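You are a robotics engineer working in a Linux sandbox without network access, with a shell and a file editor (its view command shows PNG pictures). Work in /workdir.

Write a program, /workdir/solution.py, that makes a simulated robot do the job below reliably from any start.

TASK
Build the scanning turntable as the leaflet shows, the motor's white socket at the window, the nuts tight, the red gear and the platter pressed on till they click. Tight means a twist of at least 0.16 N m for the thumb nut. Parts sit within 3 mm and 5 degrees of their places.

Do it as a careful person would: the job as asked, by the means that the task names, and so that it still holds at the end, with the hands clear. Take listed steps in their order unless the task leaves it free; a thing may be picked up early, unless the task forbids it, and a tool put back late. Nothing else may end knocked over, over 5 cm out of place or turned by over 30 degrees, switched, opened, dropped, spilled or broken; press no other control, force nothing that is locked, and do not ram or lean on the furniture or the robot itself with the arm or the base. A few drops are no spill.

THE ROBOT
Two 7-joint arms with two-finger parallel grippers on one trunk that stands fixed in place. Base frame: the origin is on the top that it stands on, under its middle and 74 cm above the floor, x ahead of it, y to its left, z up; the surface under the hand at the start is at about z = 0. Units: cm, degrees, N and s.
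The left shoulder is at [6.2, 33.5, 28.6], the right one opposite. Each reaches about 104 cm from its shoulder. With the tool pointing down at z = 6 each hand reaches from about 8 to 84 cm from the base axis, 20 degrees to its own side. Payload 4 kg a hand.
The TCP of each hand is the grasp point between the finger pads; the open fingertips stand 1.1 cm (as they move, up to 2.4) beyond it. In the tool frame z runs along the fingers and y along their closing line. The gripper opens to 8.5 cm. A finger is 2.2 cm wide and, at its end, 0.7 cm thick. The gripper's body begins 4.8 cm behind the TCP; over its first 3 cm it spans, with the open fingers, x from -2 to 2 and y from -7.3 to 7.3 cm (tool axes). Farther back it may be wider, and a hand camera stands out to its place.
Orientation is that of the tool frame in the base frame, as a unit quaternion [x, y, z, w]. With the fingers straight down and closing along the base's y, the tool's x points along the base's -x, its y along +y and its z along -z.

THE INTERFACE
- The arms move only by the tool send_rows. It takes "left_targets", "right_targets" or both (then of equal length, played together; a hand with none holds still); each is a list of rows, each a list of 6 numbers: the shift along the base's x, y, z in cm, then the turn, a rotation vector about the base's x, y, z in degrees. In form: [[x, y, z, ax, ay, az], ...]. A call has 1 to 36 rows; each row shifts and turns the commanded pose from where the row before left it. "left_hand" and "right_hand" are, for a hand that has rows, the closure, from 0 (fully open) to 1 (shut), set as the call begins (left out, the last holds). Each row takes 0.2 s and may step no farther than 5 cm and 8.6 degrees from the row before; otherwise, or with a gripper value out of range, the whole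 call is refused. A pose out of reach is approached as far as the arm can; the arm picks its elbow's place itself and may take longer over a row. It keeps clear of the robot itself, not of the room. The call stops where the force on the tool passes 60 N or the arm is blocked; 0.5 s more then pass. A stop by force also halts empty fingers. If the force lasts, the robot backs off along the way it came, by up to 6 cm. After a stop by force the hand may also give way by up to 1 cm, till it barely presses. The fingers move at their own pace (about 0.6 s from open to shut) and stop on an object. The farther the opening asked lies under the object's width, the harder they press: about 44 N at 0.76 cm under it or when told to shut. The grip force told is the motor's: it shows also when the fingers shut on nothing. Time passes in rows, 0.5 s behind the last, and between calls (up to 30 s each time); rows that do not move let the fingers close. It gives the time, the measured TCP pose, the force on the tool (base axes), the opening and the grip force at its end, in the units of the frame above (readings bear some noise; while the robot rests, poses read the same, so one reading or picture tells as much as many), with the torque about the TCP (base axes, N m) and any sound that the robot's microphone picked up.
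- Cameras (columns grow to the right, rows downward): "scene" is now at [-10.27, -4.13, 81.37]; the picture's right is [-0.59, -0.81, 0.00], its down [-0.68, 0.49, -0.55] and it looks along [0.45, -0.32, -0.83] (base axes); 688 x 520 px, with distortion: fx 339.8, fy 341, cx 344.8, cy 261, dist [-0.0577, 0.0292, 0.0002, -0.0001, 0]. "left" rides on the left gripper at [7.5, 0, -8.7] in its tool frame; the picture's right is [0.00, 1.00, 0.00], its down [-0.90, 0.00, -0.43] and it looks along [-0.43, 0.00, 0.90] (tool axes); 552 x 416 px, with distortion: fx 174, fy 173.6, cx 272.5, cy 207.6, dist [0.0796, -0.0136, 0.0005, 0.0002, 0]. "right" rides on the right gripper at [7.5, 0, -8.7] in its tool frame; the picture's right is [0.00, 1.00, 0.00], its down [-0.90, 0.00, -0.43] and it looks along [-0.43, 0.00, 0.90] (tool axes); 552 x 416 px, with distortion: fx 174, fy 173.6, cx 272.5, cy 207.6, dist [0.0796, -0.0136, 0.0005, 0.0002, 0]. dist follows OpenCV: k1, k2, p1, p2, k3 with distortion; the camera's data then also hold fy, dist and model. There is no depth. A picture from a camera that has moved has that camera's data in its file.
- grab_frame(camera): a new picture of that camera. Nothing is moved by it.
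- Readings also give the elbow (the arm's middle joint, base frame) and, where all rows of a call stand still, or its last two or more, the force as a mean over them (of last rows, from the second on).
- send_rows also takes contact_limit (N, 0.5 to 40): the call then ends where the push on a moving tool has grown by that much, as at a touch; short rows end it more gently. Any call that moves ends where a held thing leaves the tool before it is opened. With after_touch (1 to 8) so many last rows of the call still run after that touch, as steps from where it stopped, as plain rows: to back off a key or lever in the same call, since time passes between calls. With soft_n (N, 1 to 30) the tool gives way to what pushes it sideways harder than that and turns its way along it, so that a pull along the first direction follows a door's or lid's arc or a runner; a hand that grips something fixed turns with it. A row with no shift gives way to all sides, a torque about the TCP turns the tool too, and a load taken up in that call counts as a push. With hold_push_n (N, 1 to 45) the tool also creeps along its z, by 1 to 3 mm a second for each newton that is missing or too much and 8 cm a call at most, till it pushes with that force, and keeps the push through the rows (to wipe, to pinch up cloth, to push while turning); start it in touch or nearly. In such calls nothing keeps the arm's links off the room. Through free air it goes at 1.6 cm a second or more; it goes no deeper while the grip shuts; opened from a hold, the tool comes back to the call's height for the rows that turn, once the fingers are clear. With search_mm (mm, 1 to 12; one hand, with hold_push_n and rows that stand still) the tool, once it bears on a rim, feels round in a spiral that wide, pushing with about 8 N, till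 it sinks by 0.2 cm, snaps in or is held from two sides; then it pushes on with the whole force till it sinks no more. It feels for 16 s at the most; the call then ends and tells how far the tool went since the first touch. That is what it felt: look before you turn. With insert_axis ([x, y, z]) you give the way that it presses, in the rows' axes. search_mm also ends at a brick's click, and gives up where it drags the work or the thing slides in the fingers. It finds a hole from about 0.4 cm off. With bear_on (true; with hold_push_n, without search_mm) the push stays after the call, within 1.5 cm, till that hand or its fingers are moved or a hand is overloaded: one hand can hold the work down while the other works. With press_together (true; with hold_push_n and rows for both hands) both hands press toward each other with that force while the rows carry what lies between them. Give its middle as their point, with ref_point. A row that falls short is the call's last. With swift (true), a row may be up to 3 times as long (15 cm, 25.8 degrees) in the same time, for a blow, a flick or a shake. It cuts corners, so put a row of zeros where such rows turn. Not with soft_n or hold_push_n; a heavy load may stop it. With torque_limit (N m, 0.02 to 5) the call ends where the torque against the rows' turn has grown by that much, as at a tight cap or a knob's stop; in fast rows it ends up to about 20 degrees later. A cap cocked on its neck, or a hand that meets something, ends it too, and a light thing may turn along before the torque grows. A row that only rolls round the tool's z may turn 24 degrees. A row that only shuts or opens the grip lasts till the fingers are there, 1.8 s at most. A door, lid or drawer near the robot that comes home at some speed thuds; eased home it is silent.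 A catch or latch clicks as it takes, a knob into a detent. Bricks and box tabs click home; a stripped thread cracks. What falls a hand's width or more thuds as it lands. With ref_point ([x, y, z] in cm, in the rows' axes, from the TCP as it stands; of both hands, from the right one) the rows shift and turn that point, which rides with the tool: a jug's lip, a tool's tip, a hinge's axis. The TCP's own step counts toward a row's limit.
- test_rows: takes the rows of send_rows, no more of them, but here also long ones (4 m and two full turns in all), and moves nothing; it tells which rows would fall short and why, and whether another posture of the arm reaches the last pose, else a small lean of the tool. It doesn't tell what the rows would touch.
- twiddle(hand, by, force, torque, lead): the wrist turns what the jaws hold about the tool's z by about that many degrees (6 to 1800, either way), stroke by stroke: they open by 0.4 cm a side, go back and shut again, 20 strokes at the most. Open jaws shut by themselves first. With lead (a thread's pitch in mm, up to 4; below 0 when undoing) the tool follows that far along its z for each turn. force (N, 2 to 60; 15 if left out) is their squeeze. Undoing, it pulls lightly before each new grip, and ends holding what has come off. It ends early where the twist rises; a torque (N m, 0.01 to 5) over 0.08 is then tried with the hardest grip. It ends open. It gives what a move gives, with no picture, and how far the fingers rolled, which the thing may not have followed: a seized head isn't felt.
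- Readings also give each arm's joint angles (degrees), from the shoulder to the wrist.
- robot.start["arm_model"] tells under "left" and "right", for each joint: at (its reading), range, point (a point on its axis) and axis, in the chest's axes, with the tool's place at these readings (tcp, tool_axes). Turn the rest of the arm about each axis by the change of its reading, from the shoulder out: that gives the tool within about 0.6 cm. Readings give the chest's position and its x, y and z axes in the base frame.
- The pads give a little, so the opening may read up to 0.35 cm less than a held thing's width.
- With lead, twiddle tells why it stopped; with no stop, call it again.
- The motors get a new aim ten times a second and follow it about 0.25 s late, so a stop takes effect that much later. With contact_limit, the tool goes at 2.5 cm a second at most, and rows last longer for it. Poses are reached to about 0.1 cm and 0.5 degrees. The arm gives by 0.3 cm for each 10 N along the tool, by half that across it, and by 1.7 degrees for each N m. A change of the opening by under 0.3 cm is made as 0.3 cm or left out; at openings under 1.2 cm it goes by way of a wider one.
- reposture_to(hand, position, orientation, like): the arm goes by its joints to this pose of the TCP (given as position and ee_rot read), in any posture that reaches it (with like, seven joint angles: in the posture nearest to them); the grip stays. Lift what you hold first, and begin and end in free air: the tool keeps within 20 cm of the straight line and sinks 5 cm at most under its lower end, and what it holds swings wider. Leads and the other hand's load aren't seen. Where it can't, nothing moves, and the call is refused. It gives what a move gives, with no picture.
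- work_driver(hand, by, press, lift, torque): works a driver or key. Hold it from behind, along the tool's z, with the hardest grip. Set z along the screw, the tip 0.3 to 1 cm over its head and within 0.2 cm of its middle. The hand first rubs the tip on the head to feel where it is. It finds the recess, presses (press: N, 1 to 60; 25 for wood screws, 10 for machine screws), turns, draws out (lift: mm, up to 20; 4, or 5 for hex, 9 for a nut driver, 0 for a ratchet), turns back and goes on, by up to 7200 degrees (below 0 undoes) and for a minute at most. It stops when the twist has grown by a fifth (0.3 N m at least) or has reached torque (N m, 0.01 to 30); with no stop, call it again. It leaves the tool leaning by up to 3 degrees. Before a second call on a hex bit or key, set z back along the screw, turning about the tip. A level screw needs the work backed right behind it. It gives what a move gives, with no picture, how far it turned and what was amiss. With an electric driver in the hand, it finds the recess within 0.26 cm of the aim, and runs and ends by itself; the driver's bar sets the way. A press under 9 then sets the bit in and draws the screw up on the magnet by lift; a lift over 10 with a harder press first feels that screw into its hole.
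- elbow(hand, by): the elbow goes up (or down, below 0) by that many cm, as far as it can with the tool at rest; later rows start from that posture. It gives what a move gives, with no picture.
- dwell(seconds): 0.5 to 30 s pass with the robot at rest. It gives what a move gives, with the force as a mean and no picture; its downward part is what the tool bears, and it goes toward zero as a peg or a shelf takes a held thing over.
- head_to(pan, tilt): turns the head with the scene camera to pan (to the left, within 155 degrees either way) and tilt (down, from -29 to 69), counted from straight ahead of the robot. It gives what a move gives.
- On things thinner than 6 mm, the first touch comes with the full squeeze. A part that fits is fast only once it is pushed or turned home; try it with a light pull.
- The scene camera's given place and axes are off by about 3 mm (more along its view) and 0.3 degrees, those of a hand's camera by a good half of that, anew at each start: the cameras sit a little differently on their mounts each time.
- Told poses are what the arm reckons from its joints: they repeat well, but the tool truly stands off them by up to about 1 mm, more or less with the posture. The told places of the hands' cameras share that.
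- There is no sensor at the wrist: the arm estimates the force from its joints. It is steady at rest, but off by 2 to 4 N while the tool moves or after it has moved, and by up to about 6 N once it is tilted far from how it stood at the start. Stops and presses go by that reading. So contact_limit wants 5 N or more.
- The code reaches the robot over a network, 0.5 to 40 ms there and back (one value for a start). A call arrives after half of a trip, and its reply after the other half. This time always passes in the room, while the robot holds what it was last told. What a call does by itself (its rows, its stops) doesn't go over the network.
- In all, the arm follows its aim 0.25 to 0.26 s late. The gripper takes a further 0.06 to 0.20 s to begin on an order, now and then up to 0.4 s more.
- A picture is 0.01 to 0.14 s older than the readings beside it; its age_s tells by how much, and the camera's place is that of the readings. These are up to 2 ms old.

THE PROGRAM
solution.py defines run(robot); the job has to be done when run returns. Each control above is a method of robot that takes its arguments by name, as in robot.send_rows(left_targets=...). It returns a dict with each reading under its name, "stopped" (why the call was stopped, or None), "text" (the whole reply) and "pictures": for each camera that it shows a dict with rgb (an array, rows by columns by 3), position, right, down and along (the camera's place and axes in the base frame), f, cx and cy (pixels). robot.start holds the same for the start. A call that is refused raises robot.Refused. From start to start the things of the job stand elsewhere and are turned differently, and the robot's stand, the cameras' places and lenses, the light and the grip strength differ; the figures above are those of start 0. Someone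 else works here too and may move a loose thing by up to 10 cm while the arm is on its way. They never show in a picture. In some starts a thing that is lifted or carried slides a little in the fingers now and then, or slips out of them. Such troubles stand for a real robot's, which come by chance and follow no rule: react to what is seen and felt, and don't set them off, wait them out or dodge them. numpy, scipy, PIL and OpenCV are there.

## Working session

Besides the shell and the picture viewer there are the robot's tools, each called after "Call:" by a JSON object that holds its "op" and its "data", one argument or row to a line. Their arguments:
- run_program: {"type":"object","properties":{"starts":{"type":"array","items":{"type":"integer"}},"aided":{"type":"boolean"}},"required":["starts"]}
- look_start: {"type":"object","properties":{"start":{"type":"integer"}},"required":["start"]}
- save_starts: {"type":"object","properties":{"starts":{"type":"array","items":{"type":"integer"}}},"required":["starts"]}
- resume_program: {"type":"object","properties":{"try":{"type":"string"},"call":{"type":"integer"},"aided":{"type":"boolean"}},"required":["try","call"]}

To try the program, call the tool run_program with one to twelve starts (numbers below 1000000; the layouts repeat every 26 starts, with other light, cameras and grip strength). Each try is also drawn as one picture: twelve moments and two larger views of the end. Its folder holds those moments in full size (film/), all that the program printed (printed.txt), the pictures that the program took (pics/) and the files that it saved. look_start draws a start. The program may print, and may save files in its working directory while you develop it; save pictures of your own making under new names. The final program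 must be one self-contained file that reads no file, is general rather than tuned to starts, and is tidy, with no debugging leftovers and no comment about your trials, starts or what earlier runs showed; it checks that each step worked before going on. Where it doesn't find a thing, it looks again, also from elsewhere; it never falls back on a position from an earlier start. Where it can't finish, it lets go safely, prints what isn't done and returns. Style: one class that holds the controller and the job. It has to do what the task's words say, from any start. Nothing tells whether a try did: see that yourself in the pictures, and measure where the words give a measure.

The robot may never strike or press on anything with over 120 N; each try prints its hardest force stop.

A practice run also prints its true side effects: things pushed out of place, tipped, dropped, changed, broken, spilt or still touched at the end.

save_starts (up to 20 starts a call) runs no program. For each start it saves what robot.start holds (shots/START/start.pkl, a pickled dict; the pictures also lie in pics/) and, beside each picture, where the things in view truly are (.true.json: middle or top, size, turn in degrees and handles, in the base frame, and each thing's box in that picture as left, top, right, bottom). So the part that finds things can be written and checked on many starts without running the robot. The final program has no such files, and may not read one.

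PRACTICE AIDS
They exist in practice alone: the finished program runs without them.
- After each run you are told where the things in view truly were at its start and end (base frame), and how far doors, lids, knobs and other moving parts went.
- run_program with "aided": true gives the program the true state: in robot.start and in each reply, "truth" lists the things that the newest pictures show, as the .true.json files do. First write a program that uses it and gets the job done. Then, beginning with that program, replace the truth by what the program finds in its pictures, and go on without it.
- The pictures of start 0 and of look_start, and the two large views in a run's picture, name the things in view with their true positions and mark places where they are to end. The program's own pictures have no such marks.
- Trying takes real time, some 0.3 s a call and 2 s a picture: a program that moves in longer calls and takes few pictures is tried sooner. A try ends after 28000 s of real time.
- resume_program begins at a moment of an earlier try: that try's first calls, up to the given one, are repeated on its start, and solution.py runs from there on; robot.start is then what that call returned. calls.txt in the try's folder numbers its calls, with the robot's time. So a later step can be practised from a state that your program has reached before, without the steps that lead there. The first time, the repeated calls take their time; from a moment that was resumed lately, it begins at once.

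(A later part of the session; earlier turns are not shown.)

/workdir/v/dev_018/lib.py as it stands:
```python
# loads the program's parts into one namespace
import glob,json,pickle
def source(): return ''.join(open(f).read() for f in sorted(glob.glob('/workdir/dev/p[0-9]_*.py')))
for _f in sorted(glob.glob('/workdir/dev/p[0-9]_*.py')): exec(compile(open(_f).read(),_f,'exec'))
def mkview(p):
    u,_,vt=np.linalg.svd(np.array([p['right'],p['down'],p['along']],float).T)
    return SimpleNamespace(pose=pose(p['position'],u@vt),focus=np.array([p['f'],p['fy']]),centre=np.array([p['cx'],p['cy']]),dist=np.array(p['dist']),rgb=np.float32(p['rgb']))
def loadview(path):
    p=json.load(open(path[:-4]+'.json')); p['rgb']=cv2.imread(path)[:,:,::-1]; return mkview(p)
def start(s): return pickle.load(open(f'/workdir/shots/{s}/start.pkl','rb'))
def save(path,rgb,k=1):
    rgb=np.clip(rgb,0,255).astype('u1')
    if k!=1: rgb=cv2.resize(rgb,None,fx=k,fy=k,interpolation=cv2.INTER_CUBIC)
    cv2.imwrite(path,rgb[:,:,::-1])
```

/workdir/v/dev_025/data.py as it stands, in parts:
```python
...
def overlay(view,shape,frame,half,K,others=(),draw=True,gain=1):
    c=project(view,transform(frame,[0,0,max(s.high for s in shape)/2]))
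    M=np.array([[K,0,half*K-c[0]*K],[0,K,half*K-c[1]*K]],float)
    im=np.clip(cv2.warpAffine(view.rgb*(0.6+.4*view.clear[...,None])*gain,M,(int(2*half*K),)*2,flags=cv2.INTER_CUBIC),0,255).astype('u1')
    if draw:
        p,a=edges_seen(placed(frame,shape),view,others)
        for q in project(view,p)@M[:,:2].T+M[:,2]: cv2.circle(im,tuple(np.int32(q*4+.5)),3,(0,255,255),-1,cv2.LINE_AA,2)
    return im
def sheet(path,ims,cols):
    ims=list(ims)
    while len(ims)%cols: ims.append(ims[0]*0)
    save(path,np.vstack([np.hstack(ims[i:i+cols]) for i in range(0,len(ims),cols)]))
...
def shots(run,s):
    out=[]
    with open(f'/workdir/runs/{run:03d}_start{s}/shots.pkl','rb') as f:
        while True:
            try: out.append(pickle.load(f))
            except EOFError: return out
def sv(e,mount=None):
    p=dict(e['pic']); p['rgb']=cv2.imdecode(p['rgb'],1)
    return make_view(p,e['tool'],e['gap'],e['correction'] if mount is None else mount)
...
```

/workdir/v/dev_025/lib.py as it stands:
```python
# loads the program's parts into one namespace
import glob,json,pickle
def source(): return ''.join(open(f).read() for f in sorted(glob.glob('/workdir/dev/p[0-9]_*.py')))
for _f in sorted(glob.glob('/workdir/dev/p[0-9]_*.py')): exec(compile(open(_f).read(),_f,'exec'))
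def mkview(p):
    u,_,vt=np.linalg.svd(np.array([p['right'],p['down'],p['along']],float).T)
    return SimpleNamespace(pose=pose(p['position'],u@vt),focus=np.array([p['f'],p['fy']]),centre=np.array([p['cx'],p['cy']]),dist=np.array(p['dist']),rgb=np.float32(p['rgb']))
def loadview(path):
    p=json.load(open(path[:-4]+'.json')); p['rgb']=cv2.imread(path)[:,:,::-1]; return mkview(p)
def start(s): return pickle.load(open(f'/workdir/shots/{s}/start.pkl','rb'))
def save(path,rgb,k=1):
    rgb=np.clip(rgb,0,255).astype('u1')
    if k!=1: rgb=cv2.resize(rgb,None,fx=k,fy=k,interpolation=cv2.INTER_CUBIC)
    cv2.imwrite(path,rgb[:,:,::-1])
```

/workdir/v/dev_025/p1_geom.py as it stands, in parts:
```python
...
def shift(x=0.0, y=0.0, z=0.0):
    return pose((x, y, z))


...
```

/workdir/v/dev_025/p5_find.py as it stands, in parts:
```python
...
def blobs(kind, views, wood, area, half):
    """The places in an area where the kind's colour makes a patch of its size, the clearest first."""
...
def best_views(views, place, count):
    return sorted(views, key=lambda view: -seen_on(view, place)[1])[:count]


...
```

Call:
{"op": "run_program", "data": {
  "starts": [156,157,158,161,162,164,167,168,170,174,175,180],
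  "aided": true
}}

```text
start 156: the program ran to its end; ended at 1498 s after 849 calls; force stops 0; side effects: none; picture: runs/025_start156/film.png
truly, at the start (base frame, cm): turntable base middle [46.7, -16.7, 5.6], turned 0.0 degrees; turntable motor middle [34.5, -28.7, 4.3], turned 90.0 degrees; nylon spacer middle [59.2, -28.7, 2.1], turned 0.0 degrees; planet bearing middle [64.5, -28.7, 2.4], turned 0.0 degrees; planet gear middle [78.0, -32.7, 1.8], turned -118.0 degrees; nylon spacer middle [59.2, -23.9, 2.1], turned 0.0 degrees; planet bearing middle [64.5, -23.9, 2.4], turned 0.0 degrees; planet gear middle [71.7, -20.6, 1.8], turned 0.0 degrees; nylon spacer middle [59.2, -19.1, 2.1], turned 0.0 degrees; planet bearing middle [64.5, -19.1, 2.4], turned 0.0 degrees; planet gear middle [73.1, -9.9, 1.8], turned 90.0 degrees; ring gear middle [21.0, -25.5, 2.3], turned 0.0 degrees; gear bridge middle [61.7, -10.6, 1.9], turned 0.0 degrees; sun gear middle [34.9, -22.2, 2.6], turned 0.0 degrees; thumb nut middle [34.9, -36.7, 0.7], turned 65.0 degrees; thumb nut middle [45.1, -28.3, 1.9], turned -177.0 degrees
truly, at the end (base frame, cm): turntable base middle [46.7, -16.7, 5.6], turned 0.0 degrees; turntable motor middle [46.8, -17.0, 5.5], turned 1.0 degrees; nylon spacer middle [50.0, -18.6, 6.2], turned -16.0 degrees; planet bearing middle [50.0, -18.6, 7.0], turned -16.0 degrees; planet gear middle [50.0, -18.6, 7.3], turned -141.0 degrees; nylon spacer middle [43.5, -18.6, 6.2], turned 6.0 degrees; planet bearing middle [43.5, -18.6, 7.0], turned 0.0 degrees; planet gear middle [46.7, -13.0, 7.3], turned -100.0 degrees; nylon spacer middle [46.8, -12.9, 6.2], turned -104.0 degrees; planet bearing middle [46.8, -12.9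, 7.0], turned -104.0 degrees; planet gear middle [43.5, -18.6, 7.3], turned 79.0 degrees; ring gear middle [46.7, -16.7, 7.7], turned -75.0 degrees; gear bridge middle [46.7, -15.8, 8.0], turned 0.0 degrees; sun gear middle [46.8, -16.7, 7.8], turned 1.0 degrees; thumb nut middle [50.0, -18.6, 9.5], turned -166.0 degrees; thumb nut middle [46.7, -12.9, 9.5], turned 67.0 degrees
ring: the ring is no longer where it was seen
The turntable is built.

start 157: the program ran to its end; ended at 1541 s after 857 calls; force stops 0; side effects: none; picture: runs/025_start157/film.png
truly, at the start (base frame, cm): turntable base middle [44.9, -14.9, 5.6], turned 4.0 degrees; turntable motor middle [32.7, -36.4, 3.1], turned -108.0 degrees; nylon spacer middle [57.8, -28.4, 2.1], turned 1.0 degrees; planet bearing middle [63.1, -28.3, 2.4], turned 1.0 degrees; planet gear middle [72.3, -31.6, 1.8], turned -143.0 degrees; nylon spacer middle [57.7, -23.6, 2.1], turned 1.0 degrees; planet bearing middle [63.0, -23.5, 2.4], turned 1.0 degrees; planet gear middle [74.0, -22.2, 1.8], turned 129.0 degrees; nylon spacer middle [57.7, -18.8, 2.1], turned 1.0 degrees; planet bearing middle [63.0, -18.7, 2.4], turned 1.0 degrees; planet gear middle [72.6, -9.5, 1.8], turned -13.0 degrees; ring gear middle [19.5, -25.5, 2.3], turned 1.0 degrees; gear bridge middle [60.1, -10.2, 1.9], turned 1.0 degrees; sun gear middle [33.4, -22.1, 2.6], turned 1.0 degrees; thumb nut middle [38.5, -36.6, 0.7], turned -25.0 degrees; thumb nut middle [41.6, -28.4, 1.9], turned -105.0 degrees
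truly, at the end (base frame, cm): turntable base middle [44.7, -15.5, 5.6], turned 4.0 degrees; turntable motor middle [44.7, -15.7, 5.5], turned 4.0 degrees; nylon spacer middle [48.0, -17.2, 6.2], turned -6.0 degrees; planet bearing middle [48.1, -17.2, 7.0], turned -11.0 degrees; planet gear middle [48.1, -17.2, 7.3], turned 3.0 degrees; nylon spacer middle [41.6, -17.6, 6.2], turned 6.0 degrees; planet bearing middle [41.6, -17.6, 7.1], turned 3.0 degrees; planet gear middle [41.6, -17.6, 7.4], turned 143.0 degrees; nylon spacer middle [44.4, -11.8, 6.2], turned -102.0 degrees; planet bearing middle [44.5, -11.8, 7.0], turned -100.0 degrees; planet gear middle [44.5, -11.8, 7.3], turned 45.0 degrees; ring gear middle [44.6, -15.5, 7.7], turned -56.0 degrees; gear bridge middle [44.7, -14.6, 8.1], turned 3.0 degrees; sun gear middle [44.7, -15.5, 7.8], turned 4.0 degrees; thumb nut middle [41.6, -17.6, 9.5], turned 10.0 degrees; thumb nut middle [44.4, -11.8, 9.5], turned 159.0 degrees
planet: the planet is no longer where it was seen
The turntable is built.

start 158: the program ran to its end; ended at 1452 s after 832 calls; force stops 0; side effects: none; picture: runs/025_start158/film.png
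truly, at the start (base frame, cm): turntable base middle [41.2, 3.0, 5.6], turned 91.0 degrees; turntable motor middle [53.4, -9.1, 4.3], turned -179.0 degrees; nylon spacer middle [53.0, 15.6, 2.1], turned 91.0 degrees; planet bearing middle [52.9, 20.9, 2.4], turned 91.0 degrees; planet gear middle [52.8, 28.1, 1.8], turned 91.0 degrees; nylon spacer middle [48.2, 15.6, 2.1], turned 91.0 degrees; planet bearing middle [48.1, 20.9, 2.4], turned 91.0 degrees; planet gear middle [42.1, 28.5, 1.8], turned 22.0 degrees; nylon spacer middle [43.4, 15.5, 2.1], turned 91.0 degrees; planet bearing middle [43.3, 20.8, 2.4], turned 91.0 degrees; planet gear middle [33.2, 30.2, 1.8], turned 25.0 degrees; ring gear middle [50.4, -22.6, 2.3], turned 91.0 degrees; gear bridge middle [34.8, 17.9, 1.9], turned 91.0 degrees; sun gear middle [46.9, -8.8, 2.6], turned 91.0 degrees; thumb nut middle [62.0, -9.5, 0.7], turned 93.0 degrees; thumb nut middle [54.2, 3.2, 1.9], turned 91.0 degrees
truly, at the end (base frame, cm): turntable base middle [41.2, 3.0, 5.6], turned 90.0 degrees; turntable motor middle [41.5, 3.0, 5.5], turned 91.0 degrees; nylon spacer middle [43.0, 6.2, 6.2], turned 91.0 degrees; planet bearing middle [43.1, 6.2, 7.0], turned 122.0 degrees; planet gear middle [43.1, -0.2, 7.3], turned 160.0 degrees; nylon spacer middle [43.1, -0.3, 6.2], turned 137.0 degrees; planet bearing middle [43.1, -0.3, 7.0], turned 137.0 degrees; planet gear middle [37.5, 3.0, 7.3], turned -41.0 degrees; nylon spacer middle [37.4, 3.0, 6.2], turned 30.0 degrees; planet bearing middle [37.5, 3.0, 7.1], turned 31.0 degrees; planet gear middle [43.0, 6.2, 7.3], turned 21.0 degrees; ring gear middle [41.2, 3.0, 7.7], turned 109.0 degrees; gear bridge middle [40.3, 3.0, 8.1], turned 90.0 degrees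; sun gear middle [41.2, 3.0, 7.8], turned 106.0 degrees; thumb nut middle [43.1, 6.2, 9.5], turned 100.0 degrees; thumb nut middle [37.4, 3.0, 9.5], turned 91.0 degrees
The turntable is built.

start 161: the program ran to its end; ended at 1402 s after 797 calls; force stops 0; side effects: none; picture: runs/025_start161/film.png
truly, at the start (base frame, cm): turntable base middle [41.2, 0.4, 5.6], turned 90.0 degrees; turntable motor middle [53.3, -11.7, 4.3], turned -180.0 degrees; nylon spacer middle [53.1, 13.0, 2.1], turned 90.0 degrees; planet bearing middle [53.0, 18.3, 2.4], turned 90.0 degrees; planet gear middle [54.2, 28.8, 1.8], turned -9.0 degrees; nylon spacer middle [48.3, 13.0, 2.1], turned 90.0 degrees; planet bearing middle [48.2, 18.3, 2.4], turned 90.0 degrees; planet gear middle [45.6, 29.1, 1.8], turned 104.0 degrees; nylon spacer middle [43.5, 13.0, 2.1], turned 90.0 degrees; planet bearing middle [43.4, 18.3, 2.4], turned 90.0 degrees; planet gear middle [36.6, 25.4, 1.8], turned 90.0 degrees; ring gear middle [50.2, -25.2, 2.3], turned 90.0 degrees; gear bridge middle [34.9, 15.4, 1.9], turned 90.0 degrees; sun gear middle [46.8, -11.3, 2.6], turned 90.0 degrees; thumb nut middle [61.8, -9.5, 0.7], turned 60.0 degrees; thumb nut middle [52.0, 1.7, 1.9], turned 1.0 degrees
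truly, at the end (base frame, cm): turntable base middle [41.1, -0.3, 5.6], turned 90.0 degrees; nylon spacer middle [43.0, 2.9, 6.2], turned 129.0 degrees; planet bearing middle [43.0, 2.9, 7.0], turned 134.0 degrees; planet gear middle [42.9, 2.9, 7.3], turned -3.0 degrees; nylon spacer middle [43.0, -3.6, 6.2], turned 151.0 degrees; planet bearing middle [43.0, -3.5, 7.0], turned 135.0 degrees; planet gear middle [43.0, -3.5, 7.3], turned 160.0 degrees; nylon spacer middle [37.4, -0.3, 6.2], turned 30.0 degrees; planet bearing middle [37.4, -0.3, 7.0], turned 30.0 degrees; planet gear middle [37.4, -0.3, 7.3], turned 19.0 degrees; ring gear middle [41.1, -0.2, 7.7], turned 101.0 degrees; gear bridge middle [40.1, -0.3, 8.0], turned 90.0 degrees; thumb nut middle [43.0, 3.0, 9.5], turned 64.0 degrees; thumb nut middle [37.3, -0.3, 9.5], turned 5.0 degrees; thumb nut middle [43.0, -3.5, 9.5], turned 136.0 degrees; turntable platter middle [41.1, -0.2, 10.3], turned 106.0 degrees
The turntable is built.

start 162: the program ran to its end; ended at 1673 s after 941 calls; force stops 0; side effects: none; picture: runs/025_start162/film.png
truly, at the start (base frame, cm): turntable base middle [45.0, -17.1, 5.6], turned 0.0 degrees; turntable motor middle [34.5, -29.2, 4.3], turned -8.0 degrees; nylon spacer middle [57.5, -29.1, 2.1], turned 0.0 degrees; planet bearing middle [62.8, -29.1, 2.4], turned 0.0 degrees; planet gear middle [78.5, -32.8, 1.4], turned 82.0 degrees; nylon spacer middle [57.5, -24.3, 2.1], turned 0.0 degrees; planet bearing middle [62.8, -24.3, 2.4], turned 0.0 degrees; planet gear middle [70.0, -20.9, 1.8], turned 0.0 degrees; nylon spacer middle [57.5, -19.5, 2.1], turned 0.0 degrees; planet bearing middle [62.8, -19.5, 2.4], turned 0.0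 degrees; planet gear middle [69.8, -9.2, 1.8], turned 21.0 degrees; ring gear middle [19.3, -25.9, 2.3], turned 0.0 degrees; gear bridge middle [60.0, -11.0, 1.9], turned 0.0 degrees; sun gear middle [33.2, -22.6, 2.6], turned 0.0 degrees; thumb nut middle [36.5, -36.2, 0.7], turned -156.0 degrees; thumb nut middle [42.8, -34.1, 1.0], turned -153.0 degrees
truly, at the end (base frame, cm): turntable base middle [44.9, -17.2, 5.6], turned -1.0 degrees; turntable motor middle [44.9, -17.5, 5.5], turned 0.0 degrees; nylon spacer middle [48.1, -19.1, 6.2], turned 126.0 degrees; planet bearing middle [48.2, -19.1, 7.0], turned 151.0 degrees; planet gear middle [48.1, -19.1, 7.3], turned -125.0 degrees; nylon spacer middle [41.6, -19.0, 6.2], turned 1.0 degrees; planet bearing middle [41.7, -19.0, 7.0], turned -2.0 degrees; planet gear middle [45.0, -13.5, 7.3], turned -102.0 degrees; nylon spacer middle [45.0, -13.5, 6.2], turned -101.0 degrees; planet bearing middle [45.0, -13.4, 7.0], turned -107.0 degrees; planet gear middle [41.7, -19.0, 7.3], turned 17.0 degrees; ring gear middle [44.9, -17.2, 7.7], turned 28.0 degrees; gear bridge middle [44.1, -17.7, 8.0], turned 119.0 degrees; sun gear middle [44.9, -17.2, 7.8], turned 3.0 degrees; thumb nut middle [45.0, -13.4, 9.5], turned 154.0 degrees; thumb nut middle [41.6, -19.0, 9.5], turned -72.0 degrees
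nut: the nut slipped out of the fingers
The turntable is built.

start 164: the program ran to its end; ended at 1546 s after 855 calls; force stops 0; side effects: none; picture: runs/025_start164/film.png
truly, at the start (base frame, cm): turntable base middle [44.9, -11.6, 5.6], turned -175.0 degrees; turntable motor middle [30.6, -31.7, 4.3], turned -11.0 degrees; nylon spacer middle [57.5, -29.1, 2.1], turned 0.0 degrees; planet bearing middle [62.8, -29.1, 2.4], turned 0.0 degrees; planet gear middle [73.7, -30.2, 1.8], turned 85.0 degrees; nylon spacer middle [57.5, -24.3, 2.1], turned 0.0 degrees; planet bearing middle [62.8, -24.3, 2.4], turned 0.0 degrees; planet gear middle [70.0, -20.9, 1.8], turned 0.0 degrees; nylon spacer middle [57.5, -19.5, 2.1], turned 0.0 degrees; planet bearing middle [62.8, -19.5, 2.4], turned 0.0 degrees; planet gear middle [78.9, -12.6, 1.5], turned -85.0 degrees; ring gear middle [19.3, -25.9, 2.3], turned 0.0 degrees; gear bridge middle [60.0, -11.0, 1.9], turned 0.0 degrees; sun gear middle [33.2, -22.6, 2.6], turned 0.0 degrees; thumb nut middle [36.2, -28.6, 1.9], turned -126.0 degrees; thumb nut middle [41.8, -34.5, 1.2], turned 0.0 degrees
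truly, at the end (base frame, cm): turntable base middle [45.6, -12.6, 5.6], turned -175.0 degrees; turntable motor middle [45.6, -12.4, 5.5], turned -175.0 degrees; nylon spacer middle [42.2, -11.1, 6.2], turned -24.0 degrees; planet bearing middle [42.2, -11.1, 7.0], turned -24.0 degrees; planet gear middle [48.7, -10.5, 7.3], turned 106.0 degrees; nylon spacer middle [48.6, -10.5, 6.2], turned -3.0 degrees; planet bearing middle [48.7, -10.5, 7.1], turned 5.0 degrees; planet gear middle [45.9, -16.4, 7.3], turned 64.0 degrees; nylon spacer middle [45.9, -16.4, 6.2], turned 81.0 degrees; planet bearing middle [45.9, -16.4, 7.0], turned 81.0 degrees; planet gear middle [42.2, -11.1, 7.3], turned -114.0 degrees; ring gear middle [45.6, -12.6, 7.7], turned -17.0 degrees; gear bridge middle [46.3, -12.1, 8.1], turned -55.0 degrees; sun gear middle [45.6, -12.7, 7.8], turned 5.0 degrees; thumb nut middle [48.6, -10.5, 9.5], turned -114.0 degrees; thumb nut middle [42.2, -11.1, 9.5], turned 94.0 degrees
The turntable is built.

start 167: the program ran to its end; ended at 1456 s after 837 calls; force stops 0; side effects: none; picture: runs/025_start167/film.png
truly, at the start (base frame, cm): turntable base middle [42.8, -1.9, 5.6], turned 90.0 degrees; turntable motor middle [54.8, -14.1, 4.3], turned -180.0 degrees; nylon spacer middle [54.8, 10.6, 2.1], turned 90.0 degrees; planet bearing middle [54.8, 15.9, 2.4], turned 90.0 degrees; planet gear middle [59.0, 27.0, 1.7], turned -77.0 degrees; nylon spacer middle [50.0, 10.6, 2.1], turned 90.0 degrees; planet bearing middle [50.0, 15.9, 2.4], turned 90.0 degrees; planet gear middle [46.8, 26.4, 1.8], turned 50.0 degrees; nylon spacer middle [45.2, 10.6, 2.1], turned 90.0 degrees; planet bearing middle [45.2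, 15.9, 2.4], turned 90.0 degrees; planet gear middle [34.8, 22.6, 1.8], turned -147.0 degrees; ring gear middle [51.7, -27.6, 2.3], turned 90.0 degrees; gear bridge middle [34.6, 11.9, 1.9], turned 164.0 degrees; sun gear middle [48.3, -13.7, 2.6], turned 90.0 degrees; thumb nut middle [55.8, -7.9, 1.9], turned 90.0 degrees; thumb nut middle [55.8, -1.9, 1.9], turned 90.0 degrees
truly, at the end (base frame, cm): turntable base middle [42.6, -2.3, 5.6], turned 89.0 degrees; turntable motor middle [42.9, -2.3, 5.5], turned 90.0 degrees; nylon spacer middle [44.5, 1.0, 6.2], turned 91.0 degrees; planet bearing middle [44.6, 1.0, 7.0], turned 121.0 degrees; planet gear middle [44.5, 1.0, 7.3], turned -131.0 degrees; nylon spacer middle [44.5, -5.5, 6.2], turned 153.0 degrees; planet bearing middle [44.5, -5.5, 7.0], turned 153.0 degrees; planet gear middle [44.5, -5.5, 7.3], turned 109.0 degrees; nylon spacer middle [38.9, -2.2, 6.2], turned 45.0 degrees; planet bearing middle [38.9, -2.2, 7.0], turned 29.0 degrees; planet gear middle [38.9, -2.2, 7.3], turned 151.0 degrees; ring gear middle [42.7, -2.3, 7.7], turned 59.0 degrees; gear bridge middle [41.7, -2.3, 8.0], turned 89.0 degrees; sun gear middle [42.6, -2.2, 7.8], turned 88.0 degrees; thumb nut middle [44.5, -5.5, 9.5], turned 168.0 degrees; thumb nut middle [38.9, -2.2, 9.5], turned 90.0 degrees
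The turntable is built.

start 168: the program ran to its end; ended at 1487 s after 834 calls; force stops 0; side effects: none; picture: runs/025_start168/film.png
truly, at the start (base frame, cm): turntable base middle [36.9, -6.5, 5.6], turned 137.0 degrees; turntable motor middle [54.0, -6.1, 4.3], turned -133.0 degrees; nylon spacer middle [36.0, 10.8, 2.1], turned 137.0 degrees; planet bearing middle [32.2, 14.5, 2.4], turned 137.0 degrees; planet gear middle [23.4, 25.9, 1.8], turned 124.0 degrees; nylon spacer middle [32.7, 7.3, 2.1], turned 137.0 degrees; planet bearing middle [28.9, 11.0, 2.4], turned 137.0 degrees; planet gear middle [19.6, 16.9, 1.8], turned -138.0 degrees; nylon spacer middle [29.4, 3.8, 2.1], turned 137.0 degrees; planet bearing middle [25.6, 7.5, 2.4], turned 137.0 degrees; planet gear middle [15.7, 7.5, 1.8], turned 137.0 degrees; ring gear middle [61.7, -17.7, 2.3], turned 137.0 degrees; gear bridge middle [21.2, -2.2, 1.9], turned -140.0 degrees; sun gear middle [49.3, -10.5, 2.6], turned 137.0 degrees; thumb nut middle [53.8, 1.8, 0.7], turned -90.0 degrees; thumb nut middle [47.1, 7.3, 1.0], turned 0.0 degrees
truly, at the end (base frame, cm): turntable base middle [36.6, -6.8, 5.6], turned 133.0 degrees; turntable motor middle [36.8, -6.6, 5.5], turned 134.0 degrees; nylon spacer middle [35.7, -3.2, 6.2], turned 14.0 degrees; planet bearing middle [35.8, -3.2, 7.1], turned 14.0 degrees; planet gear middle [35.7, -3.2, 7.3], turned -39.0 degrees; nylon spacer middle [40.2, -7.9, 6.2], turned -136.0 degrees; planet bearing middle [40.2, -7.9, 7.0], turned -148.0 degrees; planet gear middle [40.2, -7.9, 7.3], turned -59.0 degrees; nylon spacer middle [33.9, -9.3, 6.2], turned 100.0 degrees; planet bearing middle [33.9, -9.3, 7.0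], turned 106.0 degrees; ring gear middle [36.6, -6.8, 7.7], turned 151.0 degrees; gear bridge middle [37.5, -7.1, 8.0], turned -107.0 degrees; sun gear middle [36.6, -6.8, 7.8], turned 150.0 degrees; thumb nut middle [40.2, -7.9, 9.5], turned -2.0 degrees; thumb nut middle [35.7, -3.1, 9.5], turned -33.0 degrees; thumb nut middle [33.8, -9.4, 9.5], turned -126.0 degrees
sun: the sun had to feel its way, and wants a look before it is fastened
bearing: the bearing had to feel its way, and wants a look before it is fastened
The turntable is built.

start 170: the program ran to its end; ended at 1562 s after 874 calls; force stops 0; side effects: none; picture: runs/025_start170/film.png
truly, at the start (base frame, cm): turntable base middle [45.0, -17.1, 5.6], turned 0.0 degrees; turntable motor middle [31.2, -32.4, 4.3], turned 154.0 degrees; nylon spacer middle [57.5, -29.1, 2.1], turned 0.0 degrees; planet bearing middle [62.8, -29.1, 2.4], turned 0.0 degrees; planet gear middle [78.8, -30.9, 1.5], turned -3.0 degrees; nylon spacer middle [57.5, -24.3, 2.1], turned 0.0 degrees; planet bearing middle [62.8, -24.3, 2.4], turned 0.0 degrees; planet gear middle [70.0, -20.9, 1.8], turned 0.0 degrees; nylon spacer middle [57.5, -19.5, 2.1], turned 0.0 degrees; planet bearing middle [62.8, -19.5, 2.4], turned 0.0 degrees; planet gear middle [77.3, -11.5, 1.8], turned 129.0 degrees; ring gear middle [19.3, -25.9, 2.3], turned 0.0 degrees; gear bridge middle [59.4, -10.1, 1.9], turned 179.0 degrees; sun gear middle [30.7, -22.4, 2.6], turned -55.0 degrees; thumb nut middle [37.3, -34.1, 1.0], turned -162.0 degrees; thumb nut middle [44.3, -32.3, 1.9], turned 70.0 degrees
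truly, at the end (base frame, cm): turntable base middle [44.6, -17.4, 5.6], turned -5.0 degrees; turntable motor middle [44.6, -17.7, 5.5], turned -4.0 degrees; nylon spacer middle [47.7, -19.5, 6.2], turned 120.0 degrees; planet bearing middle [47.7, -19.5, 7.0], turned -20.0 degrees; planet gear middle [47.7, -19.5, 7.3], turned 134.0 degrees; nylon spacer middle [41.2, -19.0, 6.2], turned 9.0 degrees; planet bearing middle [41.2, -19.0, 7.1], turned -6.0 degrees; planet gear middle [44.9, -13.6, 7.3], turned -106.0 degrees; nylon spacer middle [44.9, -13.7, 6.2], turned -102.0 degrees; planet bearing middle [44.9, -13.6, 7.1], turned -110.0 degrees; planet gear middle [41.3, -19.0, 7.3], turned 134.0 degrees; ring gear middle [44.7, -17.4, 7.7], turned 25.0 degrees; gear bridge middle [43.8, -17.7, 8.1], turned 115.0 degrees; sun gear middle [44.6, -17.4, 7.8], turned -62.0 degrees; thumb nut middle [41.2, -19.0, 9.5], turned -54.0 degrees; thumb nut middle [44.9, -13.6, 9.5], turned -27.0 degrees
The turntable is built.

start 174: the program ran to its end; ended at 1501 s after 865 calls; force stops 0; side effects: none; picture: runs/025_start174/film.png
truly, at the start (base frame, cm): turntable base middle [42.1, 0.0, 5.6], turned 90.0 degrees; turntable motor middle [61.8, -7.9, 3.1], turned 130.0 degrees; nylon spacer middle [54.1, 12.5, 2.1], turned 90.0 degrees; planet bearing middle [54.1, 17.8, 2.4], turned 90.0 degrees; planet gear middle [57.4, 31.9, 1.8], turned 78.0 degrees; nylon spacer middle [49.3, 12.5, 2.1], turned 90.0 degrees; planet bearing middle [49.3, 17.8, 2.4], turned 90.0 degrees; planet gear middle [41.4, 31.4, 1.8], turned -3.0 degrees; nylon spacer middle [44.5, 12.5, 2.1], turned 90.0 degrees; planet bearing middle [44.5, 17.8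, 2.4], turned 90.0 degrees; planet gear middle [34.1, 33.4, 1.7], turned -1.0 degrees; ring gear middle [50.9, -25.7, 2.3], turned 90.0 degrees; gear bridge middle [34.0, 15.1, 1.9], turned -93.0 degrees; sun gear middle [47.6, -11.8, 2.6], turned 90.0 degrees; thumb nut middle [55.1, -6.0, 1.9], turned 90.0 degrees; thumb nut middle [57.0, -0.5, 1.9], turned 27.0 degrees
truly, at the end (base frame, cm): turntable base middle [41.5, -0.2, 5.6], turned 85.0 degrees; turntable motor middle [41.8, -0.2, 5.5], turned 86.0 degrees; nylon spacer middle [43.5, 2.9, 6.2], turned 93.0 degrees; planet bearing middle [43.6, 2.9, 7.0], turned 117.0 degrees; planet gear middle [43.1, -3.5, 7.3], turned -176.0 degrees; nylon spacer middle [43.1, -3.5, 6.2], turned 147.0 degrees; planet bearing middle [43.1, -3.5, 7.0], turned 147.0 degrees; planet gear middle [37.8, 0.1, 7.3], turned -56.0 degrees; nylon spacer middle [37.8, 0.1, 6.2], turned 30.0 degrees; planet bearing middle [37.8, 0.1, 7.0], turned 30.0 degrees; planet gear middle [43.6, 2.9, 7.3], turned 24.0 degrees; ring gear middle [41.5, -0.2, 7.7], turned 100.0 degrees; gear bridge middle [42.0, 0.6, 8.0], turned -34.0 degrees; sun gear middle [41.5, -0.2, 7.8], turned 88.0 degrees; thumb nut middle [37.7, 0.1, 9.5], turned 91.0 degrees; thumb nut middle [43.6, 2.9, 9.5], turned 37.0 degrees
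bearing: the bearing had to feel its way, and wants a look before it is fastened
The turntable is built.

start 175: the program ran to its end; ended at 542 s after 252 calls; force stops 0; side effects: none; picture: runs/025_start175/film.png
truly, at the start (base frame, cm): turntable base middle [45.4, -12.7, 5.6], turned -91.0 degrees; turntable motor middle [32.8, -29.1, 4.3], turned 90.0 degrees; nylon spacer middle [57.5, -29.1, 2.1], turned 0.0 degrees; planet bearing middle [62.8, -29.1, 2.4], turned 0.0 degrees; planet gear middle [69.4, -26.7, 1.8], turned -125.0 degrees; nylon spacer middle [57.5, -24.3, 2.1], turned 0.0 degrees; planet bearing middle [62.8, -24.3, 2.4], turned 0.0 degrees; planet gear middle [78.6, -22.5, 1.6], turned -29.0 degrees; nylon spacer middle [57.5, -19.5, 2.1], turned 0.0 degrees; planet bearing middle [62.8, -19.5, 2.4], turned 0.0 degrees; planet gear middle [70.0, -12.7, 1.8], turned 0.0 degrees; ring gear middle [19.3, -25.9, 2.3], turned 0.0 degrees; gear bridge middle [60.0, -11.0, 1.9], turned 0.0 degrees; sun gear middle [33.2, -22.6, 2.6], turned 0.0 degrees; thumb nut middle [37.6, -34.3, 1.0], turned -71.0 degrees; thumb nut middle [45.8, -34.1, 1.0], turned -120.0 degrees
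truly, at the end (base frame, cm): turntable base middle [45.4, -12.7, 5.6], turned -91.0 degrees; turntable motor middle [54.4, -17.2, 3.3], turned -86.0 degrees; nylon spacer middle [57.5, -29.1, 2.1], turned 0.0 degrees; planet bearing middle [62.8, -29.1, 2.4], turned 0.0 degrees; planet gear middle [69.4, -26.7, 1.8], turned -125.0 degrees; nylon spacer middle [57.5, -24.3, 2.1], turned 0.0 degrees; planet bearing middle [62.8, -24.3, 2.4], turned 0.0 degrees; planet gear middle [78.6, -22.5, 1.6], turned -29.0 degrees; nylon spacer middle [57.5, -19.5, 2.1], turned 0.0 degrees; planet bearing middle [62.8, -19.5, 2.4], turned 0.0 degrees; planet gear middle [70.0, -12.7, 1.8], turned 0.0 degrees; ring gear middle [19.3, -25.9, 2.3], turned 0.0 degrees; gear bridge middle [60.0, -11.0, 1.9], turned 0.0 degrees; sun gear middle [33.2, -22.6, 2.6], turned 0.0 degrees; thumb nut middle [37.6, -34.3, 1.0], turned -71.0 degrees; thumb nut middle [45.8, -34.1, 1.0], turned -120.0 degrees
motor: the motor slipped out of the fingers
motor: no motor is to be seen
motor: no motor is to be seen
motor: no motor is to be seen
motor: no motor is to be seen
motor: no motor is to be seen
motor: no motor is to be seen
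Stopped: the motor could not be mounted. Not mounted: motor, sun, spacer, spacer, spacer, bearing, bearing, bearing, planet, planet, planet, ring, bridge, nut, nut, nut, platter.

start 180: the program ran to its end; ended at 1539 s after 860 calls; force stops 0; side effects: none; picture: runs/025_start180/film.png
truly, at the start (base frame, cm): turntable base middle [45.0, -17.1, 5.6], turned 0.0 degrees; turntable motor middle [32.4, -32.4, 4.3], turned 51.0 degrees; nylon spacer middle [57.5, -29.1, 2.1], turned 0.0 degrees; planet bearing middle [62.8, -29.1, 2.4], turned 0.0 degrees; planet gear middle [69.1, -33.8, 1.6], turned -22.0 degrees; nylon spacer middle [57.5, -24.3, 2.1], turned 0.0 degrees; planet bearing middle [62.8, -24.3, 2.4], turned 0.0 degrees; planet gear middle [76.6, -20.2, 1.8], turned -27.0 degrees; nylon spacer middle [57.5, -19.5, 2.1], turned 0.0 degrees; planet bearing middle [62.8, -19.5, 2.4], turned 0.0 degrees; planet gear middle [74.8, -10.1, 1.8], turned 86.0 degrees; ring gear middle [19.3, -25.9, 2.3], turned 0.0 degrees; gear bridge middle [61.2, -7.5, 1.9], turned 6.0 degrees; sun gear middle [33.2, -22.6, 2.6], turned 0.0 degrees; thumb nut middle [38.6, -35.7, 0.7], turned -110.0 degrees; thumb nut middle [42.6, -27.5, 1.9], turned -171.0 degrees
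truly, at the end (base frame, cm): turntable base middle [45.0, -17.3, 5.6], turned -1.0 degrees; turntable motor middle [45.0, -17.5, 5.5], turned 0.0 degrees; nylon spacer middle [48.2, -19.2, 6.2], turned 122.0 degrees; planet bearing middle [48.3, -19.2, 7.0], turned -30.0 degrees; planet gear middle [48.2, -19.2, 7.3], turned 36.0 degrees; nylon spacer middle [41.8, -19.1, 6.2], turned 3.0 degrees; planet bearing middle [41.8, -19.1, 7.0], turned 0.0 degrees; planet gear middle [41.8, -19.1, 7.3], turned -21.0 degrees; nylon spacer middle [45.1, -13.5, 6.2], turned -106.0 degrees; planet bearing middle [45.1, -13.5, 7.0], turned -106.0 degrees; planet gear middle [45.1, -13.5, 7.3], turned 138.0 degrees; ring gear middle [45.1, -17.3, 7.7], turned 29.0 degrees; gear bridge middle [45.1, -16.3, 8.0], turned -1.0 degrees; sun gear middle [45.0, -17.3, 7.8], turned 1.0 degrees; thumb nut middle [48.2, -19.2, 9.5], turned 110.0 degrees; thumb nut middle [45.1, -13.5, 9.5], turned 62.0 degrees
nut: the nut slipped out of the fingers
The turntable is built.
```

```bash
cd /workdir/dev; head -30 ../runs/025_start175/notes.txt | cut -c1-230; cat p5_find.py | sed -n 1,181p
```

```text
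12 c2 #-1 reposture_to dt=8.30 q3=[-0.30 -28.40]
21 c4 #-1 reposture_to dt=7.40 q3=[68.50 1.50]
21 c4 #-1 === motor post=None cpu=2.30
54 c31 #12 elbow dt=2.80 q3=[-74.30 -24.20]
55 c33 #13 base score=0.57 moved=[0.01 0.01 -0.02]
55 c33 #13 survey found=pla1.2/1.0 rin1.1/0.8 bri1.1/0.7 mot1.2/0.9 sun1.1/0.8 pla1.1/0.9 pla1.1/0.9 pla1.1/0.7 nut1.1/0.9 nut0.9/0.8 nut1.1/0.7 bea1.1/0.9 bea1.0/0.9 bea0.9/0.9 spa1.1/0.8 spa1.0/0.7 spa1.0/0.8 corr=[0.07 0.06 0.1
95 c41 #17 inspect kind=motor score=1.19 colour=0.96 frame=[32.54 -29.05 1.20 yaw89.9 tilt0] true=d[0.26 -0.05 0.00]tilt0yaw90.0
95 c41 #17 socket lead=0.55 yaw=89.93
95 c41 #17 relay way=[0.00 0.00 0.00] pick=[31.64 -29.05 6.19 yaw-0.1 tilt180] put=[48.72 -26.46 6.19 yaw-15.0 tilt180]
100 c44 #18 last look kind=motor score=0.58 moved=[0.00 0.00]
108 c50 #18 grip kind=motor gap=4.20 off=[0.08 -0.05 -0.03]
111 c52 #18 EVENT control=send_rows stopped=stopped in row 4 (right hand): the held thing left the tool; the commanded pose is now the measured one heard=thud tool=[48.77 -26.46 16.19 yaw-15.1 tilt180] force=[-1.20 -1.40 -0.30]
111 c52 #18 TROUBLE what=the motor slipped out of the fingers
130 c72 #28 base score=0.55 moved=[-0.01 0.02 0.17]
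130 c72 #28 survey found=pla1.3/1.0 rin1.0/0.8 bri1.1/0.7 sun1.1/0.8 pla1.2/0.9 pla1.0/0.9 pla1.1/0.7 nut1.1/0.9 nut0.9/0.8 nut1.1/0.7 bea1.1/0.9 bea1.1/0.9 bea1.1/0.9 spa1.1/0.7 spa1.0/0.8 spa0.9/0.7 corr=[0.07 0.06 0.12 -0.03 0.
130 c72 #28 TROUBLE what=no motor is to be seen
181 c92 #38 base score=0.55 moved=[0.00 -0.01 -0.09]
181 c92 #38 survey found=pla1.3/1.0 rin1.1/0.8 bri1.0/0.7 sun1.1/0.8 pla1.1/0.9 pla1.0/0.9 pla1.1/0.7 nut1.1/0.9 nut0.9/0.8 nut1.0/0.7 bea1.1/0.9 bea1.1/0.9 bea1.0/0.9 spa1.1/0.8 spa1.0/0.8 spa0.9/0.8 corr=[0.07 0.06 0.12 -0.03 0.
181 c92 #38 TROUBLE what=no motor is to be seen
219 c95 #39 elbow dt=3.40 q3=[55.10 25.90]
243 c118 #50 elbow dt=1.90 q3=[-51.40 -36.60]
254 c130 #56 base score=0.53 moved=[-0.01 0.03 0.07]
254 c130 #56 survey found=pla1.3/1.0 rin1.0/0.8 bri1.1/0.7 sun1.2/0.8 pla1.2/0.9 pla1.2/0.9 pla1.1/0.9 nut1.0/0.8 nut1.0/0.8 nut0.9/0.8 bea1.1/0.9 bea1.0/0.9 bea0.9/0.9 spa1.1/0.8 spa1.1/0.7 spa1.0/0.8 corr=[0.07 0.06 0.12 -0.03 0
254 c130 #56 TROUBLE what=no motor is to be seen
293 c133 #57 elbow dt=1.10 q3=[-116.60 -116.60]
303 c135 #57 reposture_to dt=7.90 q3=[-144.50 -0.30]
329 c160 #69 elbow dt=1.50 q3=[-65.90 -51.60]
338 c170 #74 base score=0.54 moved=[0.01 -0.02 0.13]
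338 c170 #74 survey found=pla1.3/1.0 rin1.0/0.8 bri1.1/0.7 sun1.2/0.8 pla1.2/0.9 pla1.2/0.9 pla1.1/0.9 nut1.0/0.8 nut1.0/0.8 nut0.9/0.8 bea1.1/0.9 bea1.0/0.9 bea0.9/0.9 spa1.1/0.7 spa1.2/0.7 spa1.0/0.8 corr=[0.07 0.06 0.12 -0.03 0
338 c170 #74 TROUBLE what=no motor is to be seen


# ---------------------------------------------------------------- finding parts

# Each kind's colour beside the board's wood, as ranges of chroma(); the band of its top, as two radii
# and a height, that has this colour; and the support that its edges get where it is well seen.
LOOKS = {
    "base": (((-0.17, 0.0), (-9, -0.12), (-9, -0.3)), (0.0, 7.3, 4.5), 0.5),
    "platter": (((-0.15, -0.02), (-0.4, -0.1), (-0.25, 9)), (0.0, 6.6, 2.8), 0.6),
    "ring": (((-9, -0.3), (-9, -0.4), (-9, 9)), (6.0, 7.1, 1.5), 0.55),
    "bridge": (((-9, -0.27), (-0.05, 9), (-9, 9)), (1.2, 2.1, 1.3), 0.65),
    "motor": (((-0.15, -0.02), (-0.4, -0.1), (-0.55, 9)), (0.0, 2.3, 3.8), 0.5),
    "sun": (((0.35, 9), (-9, 0.35), (-9, 9)), (0.0, 1.6, 1.7), 0.55),
    "planet": (((-0.12, 0.11), (0.16, 9), (-9, 9)), (0.8, 2.3, 1.0), 0.55),
    "nut": (((-0.12, 0.5), (0.25, 9), (-9, 9)), (0.0, 1.25, 1.0), 0.7),
    "bearing": (((-0.1, 9), (-0.4, -0.07), (-9, 9)), (0.0, 1.1, 1.4), 0.55),
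    "spacer": (((-0.15, 0.0), (-0.4, -0.07), (-0.7, 9)), (0.0, 0.75, 1.3), 0.5),
}
COUNTS = {kind: 3 if kind in ("planet", "nut", "bearing", "spacer") else 1 for kind in LOOKS if kind != "base"}
PEG_HEIGHTS = {"spacer": 1.6, "bearing": 2.0}
REPEATS = {"bridge": 120, "motor": 90}
RIM_POINTS = {kind: np.vstack([transform(solid.frame, points) for solid in shape for points, *_ in rims(solid, 0.3)])
              for kind, shape in SHAPES.items()}
RADII = {kind: np.hypot(*points.T[:2]).max() for kind, points in RIM_POINTS.items()}
HEIGHTS = {kind: points[:, 2].max() for kind, points in RIM_POINTS.items()}


def seen_on(view, points):
    """The colours that a view shows at these points, and a weight that favours a look from above."""
    pixels = project(view, points)
    steep = np.maximum(unit(view.pose[:3, 3] - points)[..., 2], 0)
    return sample(view.rgb, pixels), sample(view.clear, pixels) * steep ** 12


def wood_colour(views, board):
    samples = [seen_on(view, grid(board, *BOARD_HALF - 1, 1.0)) for view in views]
    return np.median(np.concatenate([chroma(rgb[weight > 0.01]) for rgb, weight in samples]), 0)


def tint(kind, colour):
    """From 0 to 1: how like the kind's these colours are."""
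    low, high = np.transpose(LOOKS[kind][0])
    soft = np.array([0.03, 0.05, 0.15])
    return (ramp(colour, low - soft, low + soft) * ramp(colour, high + soft, high - soft)).prod(-1)


def blobs(kind, views, wood, area, half):
    """The places in an area where the kind's colour makes a patch of its size, the clearest first."""
    inner, outer, height = LOOKS[kind][1]
    step, border = min(0.4, outer / 5), outer + 1.2
    points = grid(at_height(area, BOARD_TOP + height), half[0] + border, half[1] + border, step)
    total, weights = 0, 1e-4
    for view in views:
        rgb, weight = seen_on(view, points)
        total, weights = total + weight * tint(kind, chroma(rgb) - wood), weights + weight
    radius = np.linalg.norm(grid(np.eye(4), border, border, step), axis=-1)
    band, around = (radius >= inner) & (radius <= outer), (radius > outer + 0.4) & (radius < border)
    score = cv2.filter2D(np.float32(total / weights), -1, np.float32(band / band.sum() - around / around.sum()))
    peaks = (score > 0.15) & (score >= cv2.dilate(score, np.ones((2 * round(outer / step) + 1,) * 2)))
    peaks &= (abs(transform(inverse(area), points)[..., :2]) <= half).all(-1)
    order = np.argsort(-score[peaks])
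    return list(zip(score[peaks][order], points[peaks][order]))


def align(shape, frame, views, reach, others=()):
    """Shifts a shape level, within reach, to where its edges find most support. Gives that and the pose."""
    shifts = grid(np.eye(4), reach, reach, min(0.25, reach / 6)).reshape(-1, 3)
    total, count = np.zeros(len(shifts)), 1
    for view in views:
        points, along = edges_seen(placed(frame, shape), view, others)
        if len(points):
            points, along = (values[::len(values) // 120 + 1] for values in (points, along))
            across = normals(view, points, along)[1]
            total += support(view, project(view, shifts[:, None] + points), across).sum(1)
            count += len(points)
    return total.max() / count, shift(*shifts[total.argmax()]) @ frame


def centre_of(kind, frame):
    return transform(frame, HEIGHTS[kind] / 2 * UP)


def span(part):
    """The heights of a part's lowest and highest points."""
    heights = transform(part.frame, RIM_POINTS[part.kind])[:, 2]
    return heights.min(), heights.max()


def lying(kind, place, attitude, floor):
    """The pose of a part that lies on a floor of this height, its middle over a place."""
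    frame = shift(*place[:2]) @ attitude @ shift(z=-HEIGHTS[kind] / 2)
    return shift(z=floor - transform(frame, RIM_POINTS[kind])[:, 2].min()) @ frame


def resting_poses(kind, place, board):
    """The ways a part may lie near a place: each a pose, and its slack for refine()."""
    local = transform(inverse(board), place)[:2]
    beyond = abs(local) - BOARD_HALF
    floors = [floor for floor, there in ((BOARD_TOP, beyond.max() < 1), (0, beyond.max() > 0)) if there]
    spins = [turn(z=yaw) for yaw in range(0, REPEATS.get(kind, 1), 8)]
    spin_slack = 5 * (kind in REPEATS)
    flips = (0, 180) if kind in ("nut", "planet") else (0,)
    for floor in floors + ([PEG_HEIGHTS[kind]] if kind in PEG_HEIGHTS else []):
        for attitude in (turn(x=flip) @ spin for flip in flips for spin in spins):
            yield lying(kind, place, attitude, floor), (0.5, 0.5, 0, 0, 0, spin_slack)
    if RADII[kind] < 3:
        for floor in floors:
            for yaw in range(0, 360, 20):
                yield lying(kind, place, turn(z=yaw) @ turn(x=90), floor), (0.3, 0.02, 0.3, 2, 8, 0)
            for yaw in range(0, 360, 30) if kind == "nut" else ():
                yield lying(kind, place, turn(z=yaw) @ turn(x=40), floor), (0.3, 0.3, 0.2, 4, 6, 0)
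    for axis in np.flatnonzero((abs(beyond) < RADII[kind] + 0.7) & (beyond[::-1] < RADII[kind])):
        outward = board[:3, axis] * np.sign(local[axis])
        for tilt in (12, 20, 28, 38) if RADII[kind] < 5 else ():
            for spin in spins:
                attitude = turn(*tilt * np.cross(UP, outward)) @ spin
                yield lying(kind, place, attitude, 0), (0.4, 0.4, 0.3, 6, 6, spin_slack)


def overlap(kind, frame, views, wood, others):
    """From 0 to 1: how much of a part's silhouette has its colour, and how well the two patches match."""
    size = np.hypot(RADII[kind], HEIGHTS[kind] / 2)
    both, whole, either = 0, 1e-6, 1e-6
    for view in views:
        points = grid(pose(centre_of(kind, frame), view.pose[:3, :3]), 1.2 * size, 1.2 * size, size / 12)
        depths = np.linspace(1.3, -1.3, 41)[:, None] * size
        rays = points[..., None, :] + unit(view.pose[:3, 3] - points)[..., None, :] * depths
        within = distance(placed(frame, SHAPES[kind]), rays) < 0.03
        inside = within.any(-1)
        front = np.take_along_axis(rays, np.where(inside, within.argmax(-1), 14)[..., None, None], -2)[..., 0, :]
        seen = in_sight(view, front, others)
        coloured = tint(kind, chroma(sample(view.rgb, project(view, points))) - wood)
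        both += (seen * inside * coloured).sum()
        whole += (seen * inside).sum()
        either += (seen * np.maximum(inside, coloured)).sum()
    return both / whole, both / either


def locate(kind, place, views, wood, board, reach, others):
    """The part of this kind that best fits the views near a place, with a score that is 1 for a good fit."""
    def rated(score, frame, slack):
        match = overlap(kind, frame, views, wood, others)[1]
        score /= LOOKS[kind][2]
        return SimpleNamespace(kind=kind, frame=frame, slack=slack, score=score, match=match,
                               merit=score + 2 * match - 0.08 * (slack[2] > 0))

    def refined(start):
        frame = refine(SHAPES[kind], start.frame, views, start.slack, others, (2.0, 1.2))[0]
        frame, score, _ = refine(SHAPES[kind], frame, views, start.slack, others, (2.0, 1.2))
        return rated(score, frame, start.slack)

    starts = [rated(*align(SHAPES[kind], frame, views, reach, others), slack)
              for frame, slack in resting_poses(kind, place, board)]
    return max(map(refined, sorted(starts, key=lambda start: -start.merit)[:6]), key=lambda fit: fit.merit)


def best_views(views, place, count):
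    return sorted(views, key=lambda view: -seen_on(view, place)[1])[:count]


def solids(parts):
    return [solid for part in parts for solid in placed(part.frame, SHAPES[part.kind])]


def find_parts(kind, count, views, wood, board, area, half, known):
    """Up to count parts of a kind in an area, other than the known parts, the surest first."""
    found = []
    for colour, place in blobs(kind, views, wood, area, half)[:count + 6]:
        near = [part for part in known if apart(part.frame, shift(*place)) < RADII[part.kind] + RADII[kind] + 4]
        if any(part.kind not in ("ring", "bridge") and apart(part.frame, shift(*place)) < RADII[part.kind]
               for part in near + found) or (len(found) >= count and colour < 0.7 * found[count - 1].colour):
            continue
        part = locate(kind, place, best_views(views, place, 3), wood, board, 0.8 + RADII[kind] / 8,
                      solids(near) + placed(board, SHAPES["board"]))
        part.colour = colour
        if part.score > 0.4 and part.score + colour + part.match > 1.7:
            found.append(part)
    return sorted(found, key=lambda part: -part.score - part.colour - part.match)[:count]


# Each gear's teeth: their number, a circle that runs through them, and how their colour is mixed.
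```

```bash
cd /workdir/dev; cat > t32.py <<'E'
from data import *
S=shots(25,175); 
t=[t for e in S[20:30] for t in e['truth'] if 'motor' in t['name']][0]; print({k:t[k] for k in t if k!='box'})
V=[sv(e) for e in S[19:29]]; c=np.array(t['centre']); B=best_views(V,c,4)
sheet('/workdir/tmp.png',[overlay(v,SHAPES['motor'],shift(*c)@shift(z=-3),70,3.5,draw=False,gain=1.1) for v in B],2)
e=S[28]; print(blobs('motor',V,e['wood'],e['board']@shift(y=-1),BOARD_HALF+(14,6.5))[:8])
E
python t32.py
```

```text
{'name': 'turntable motor', 'centre': [54.4, -17.2, 3.3], 'size': [4.2, 4.8, 6.2], 'yaw': -86.0, 'tilt': 90, 'foot_top_z': [1.2, 5.4]}
[(np.float32(0.4123501), array([  9.48806641, -32.97465614,   5.        ])), (np.float32(0.39267814), array([47.10596563, -0.59543968,  5.        ])), (np.float32(0.3841045), array([  6.28541431, -37.77288701,   5.        ])), (np.float32(0.35504344), array([57.90618503, -0.20140806,  5.        ])), (np.float32(0.34905845), array([  5.08983547, -29.77222509,   5.        ])), (np.float32(0.3251328), array([ 53.89623844, -18.19919483,   5.        ])), (np.float32(0.322701), array([ 23.49955882, -12.18239602,   5.        ])), (np.float32(0.31935686), array([ 31.49756815, -15.78681645,   5.        ]))]
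```

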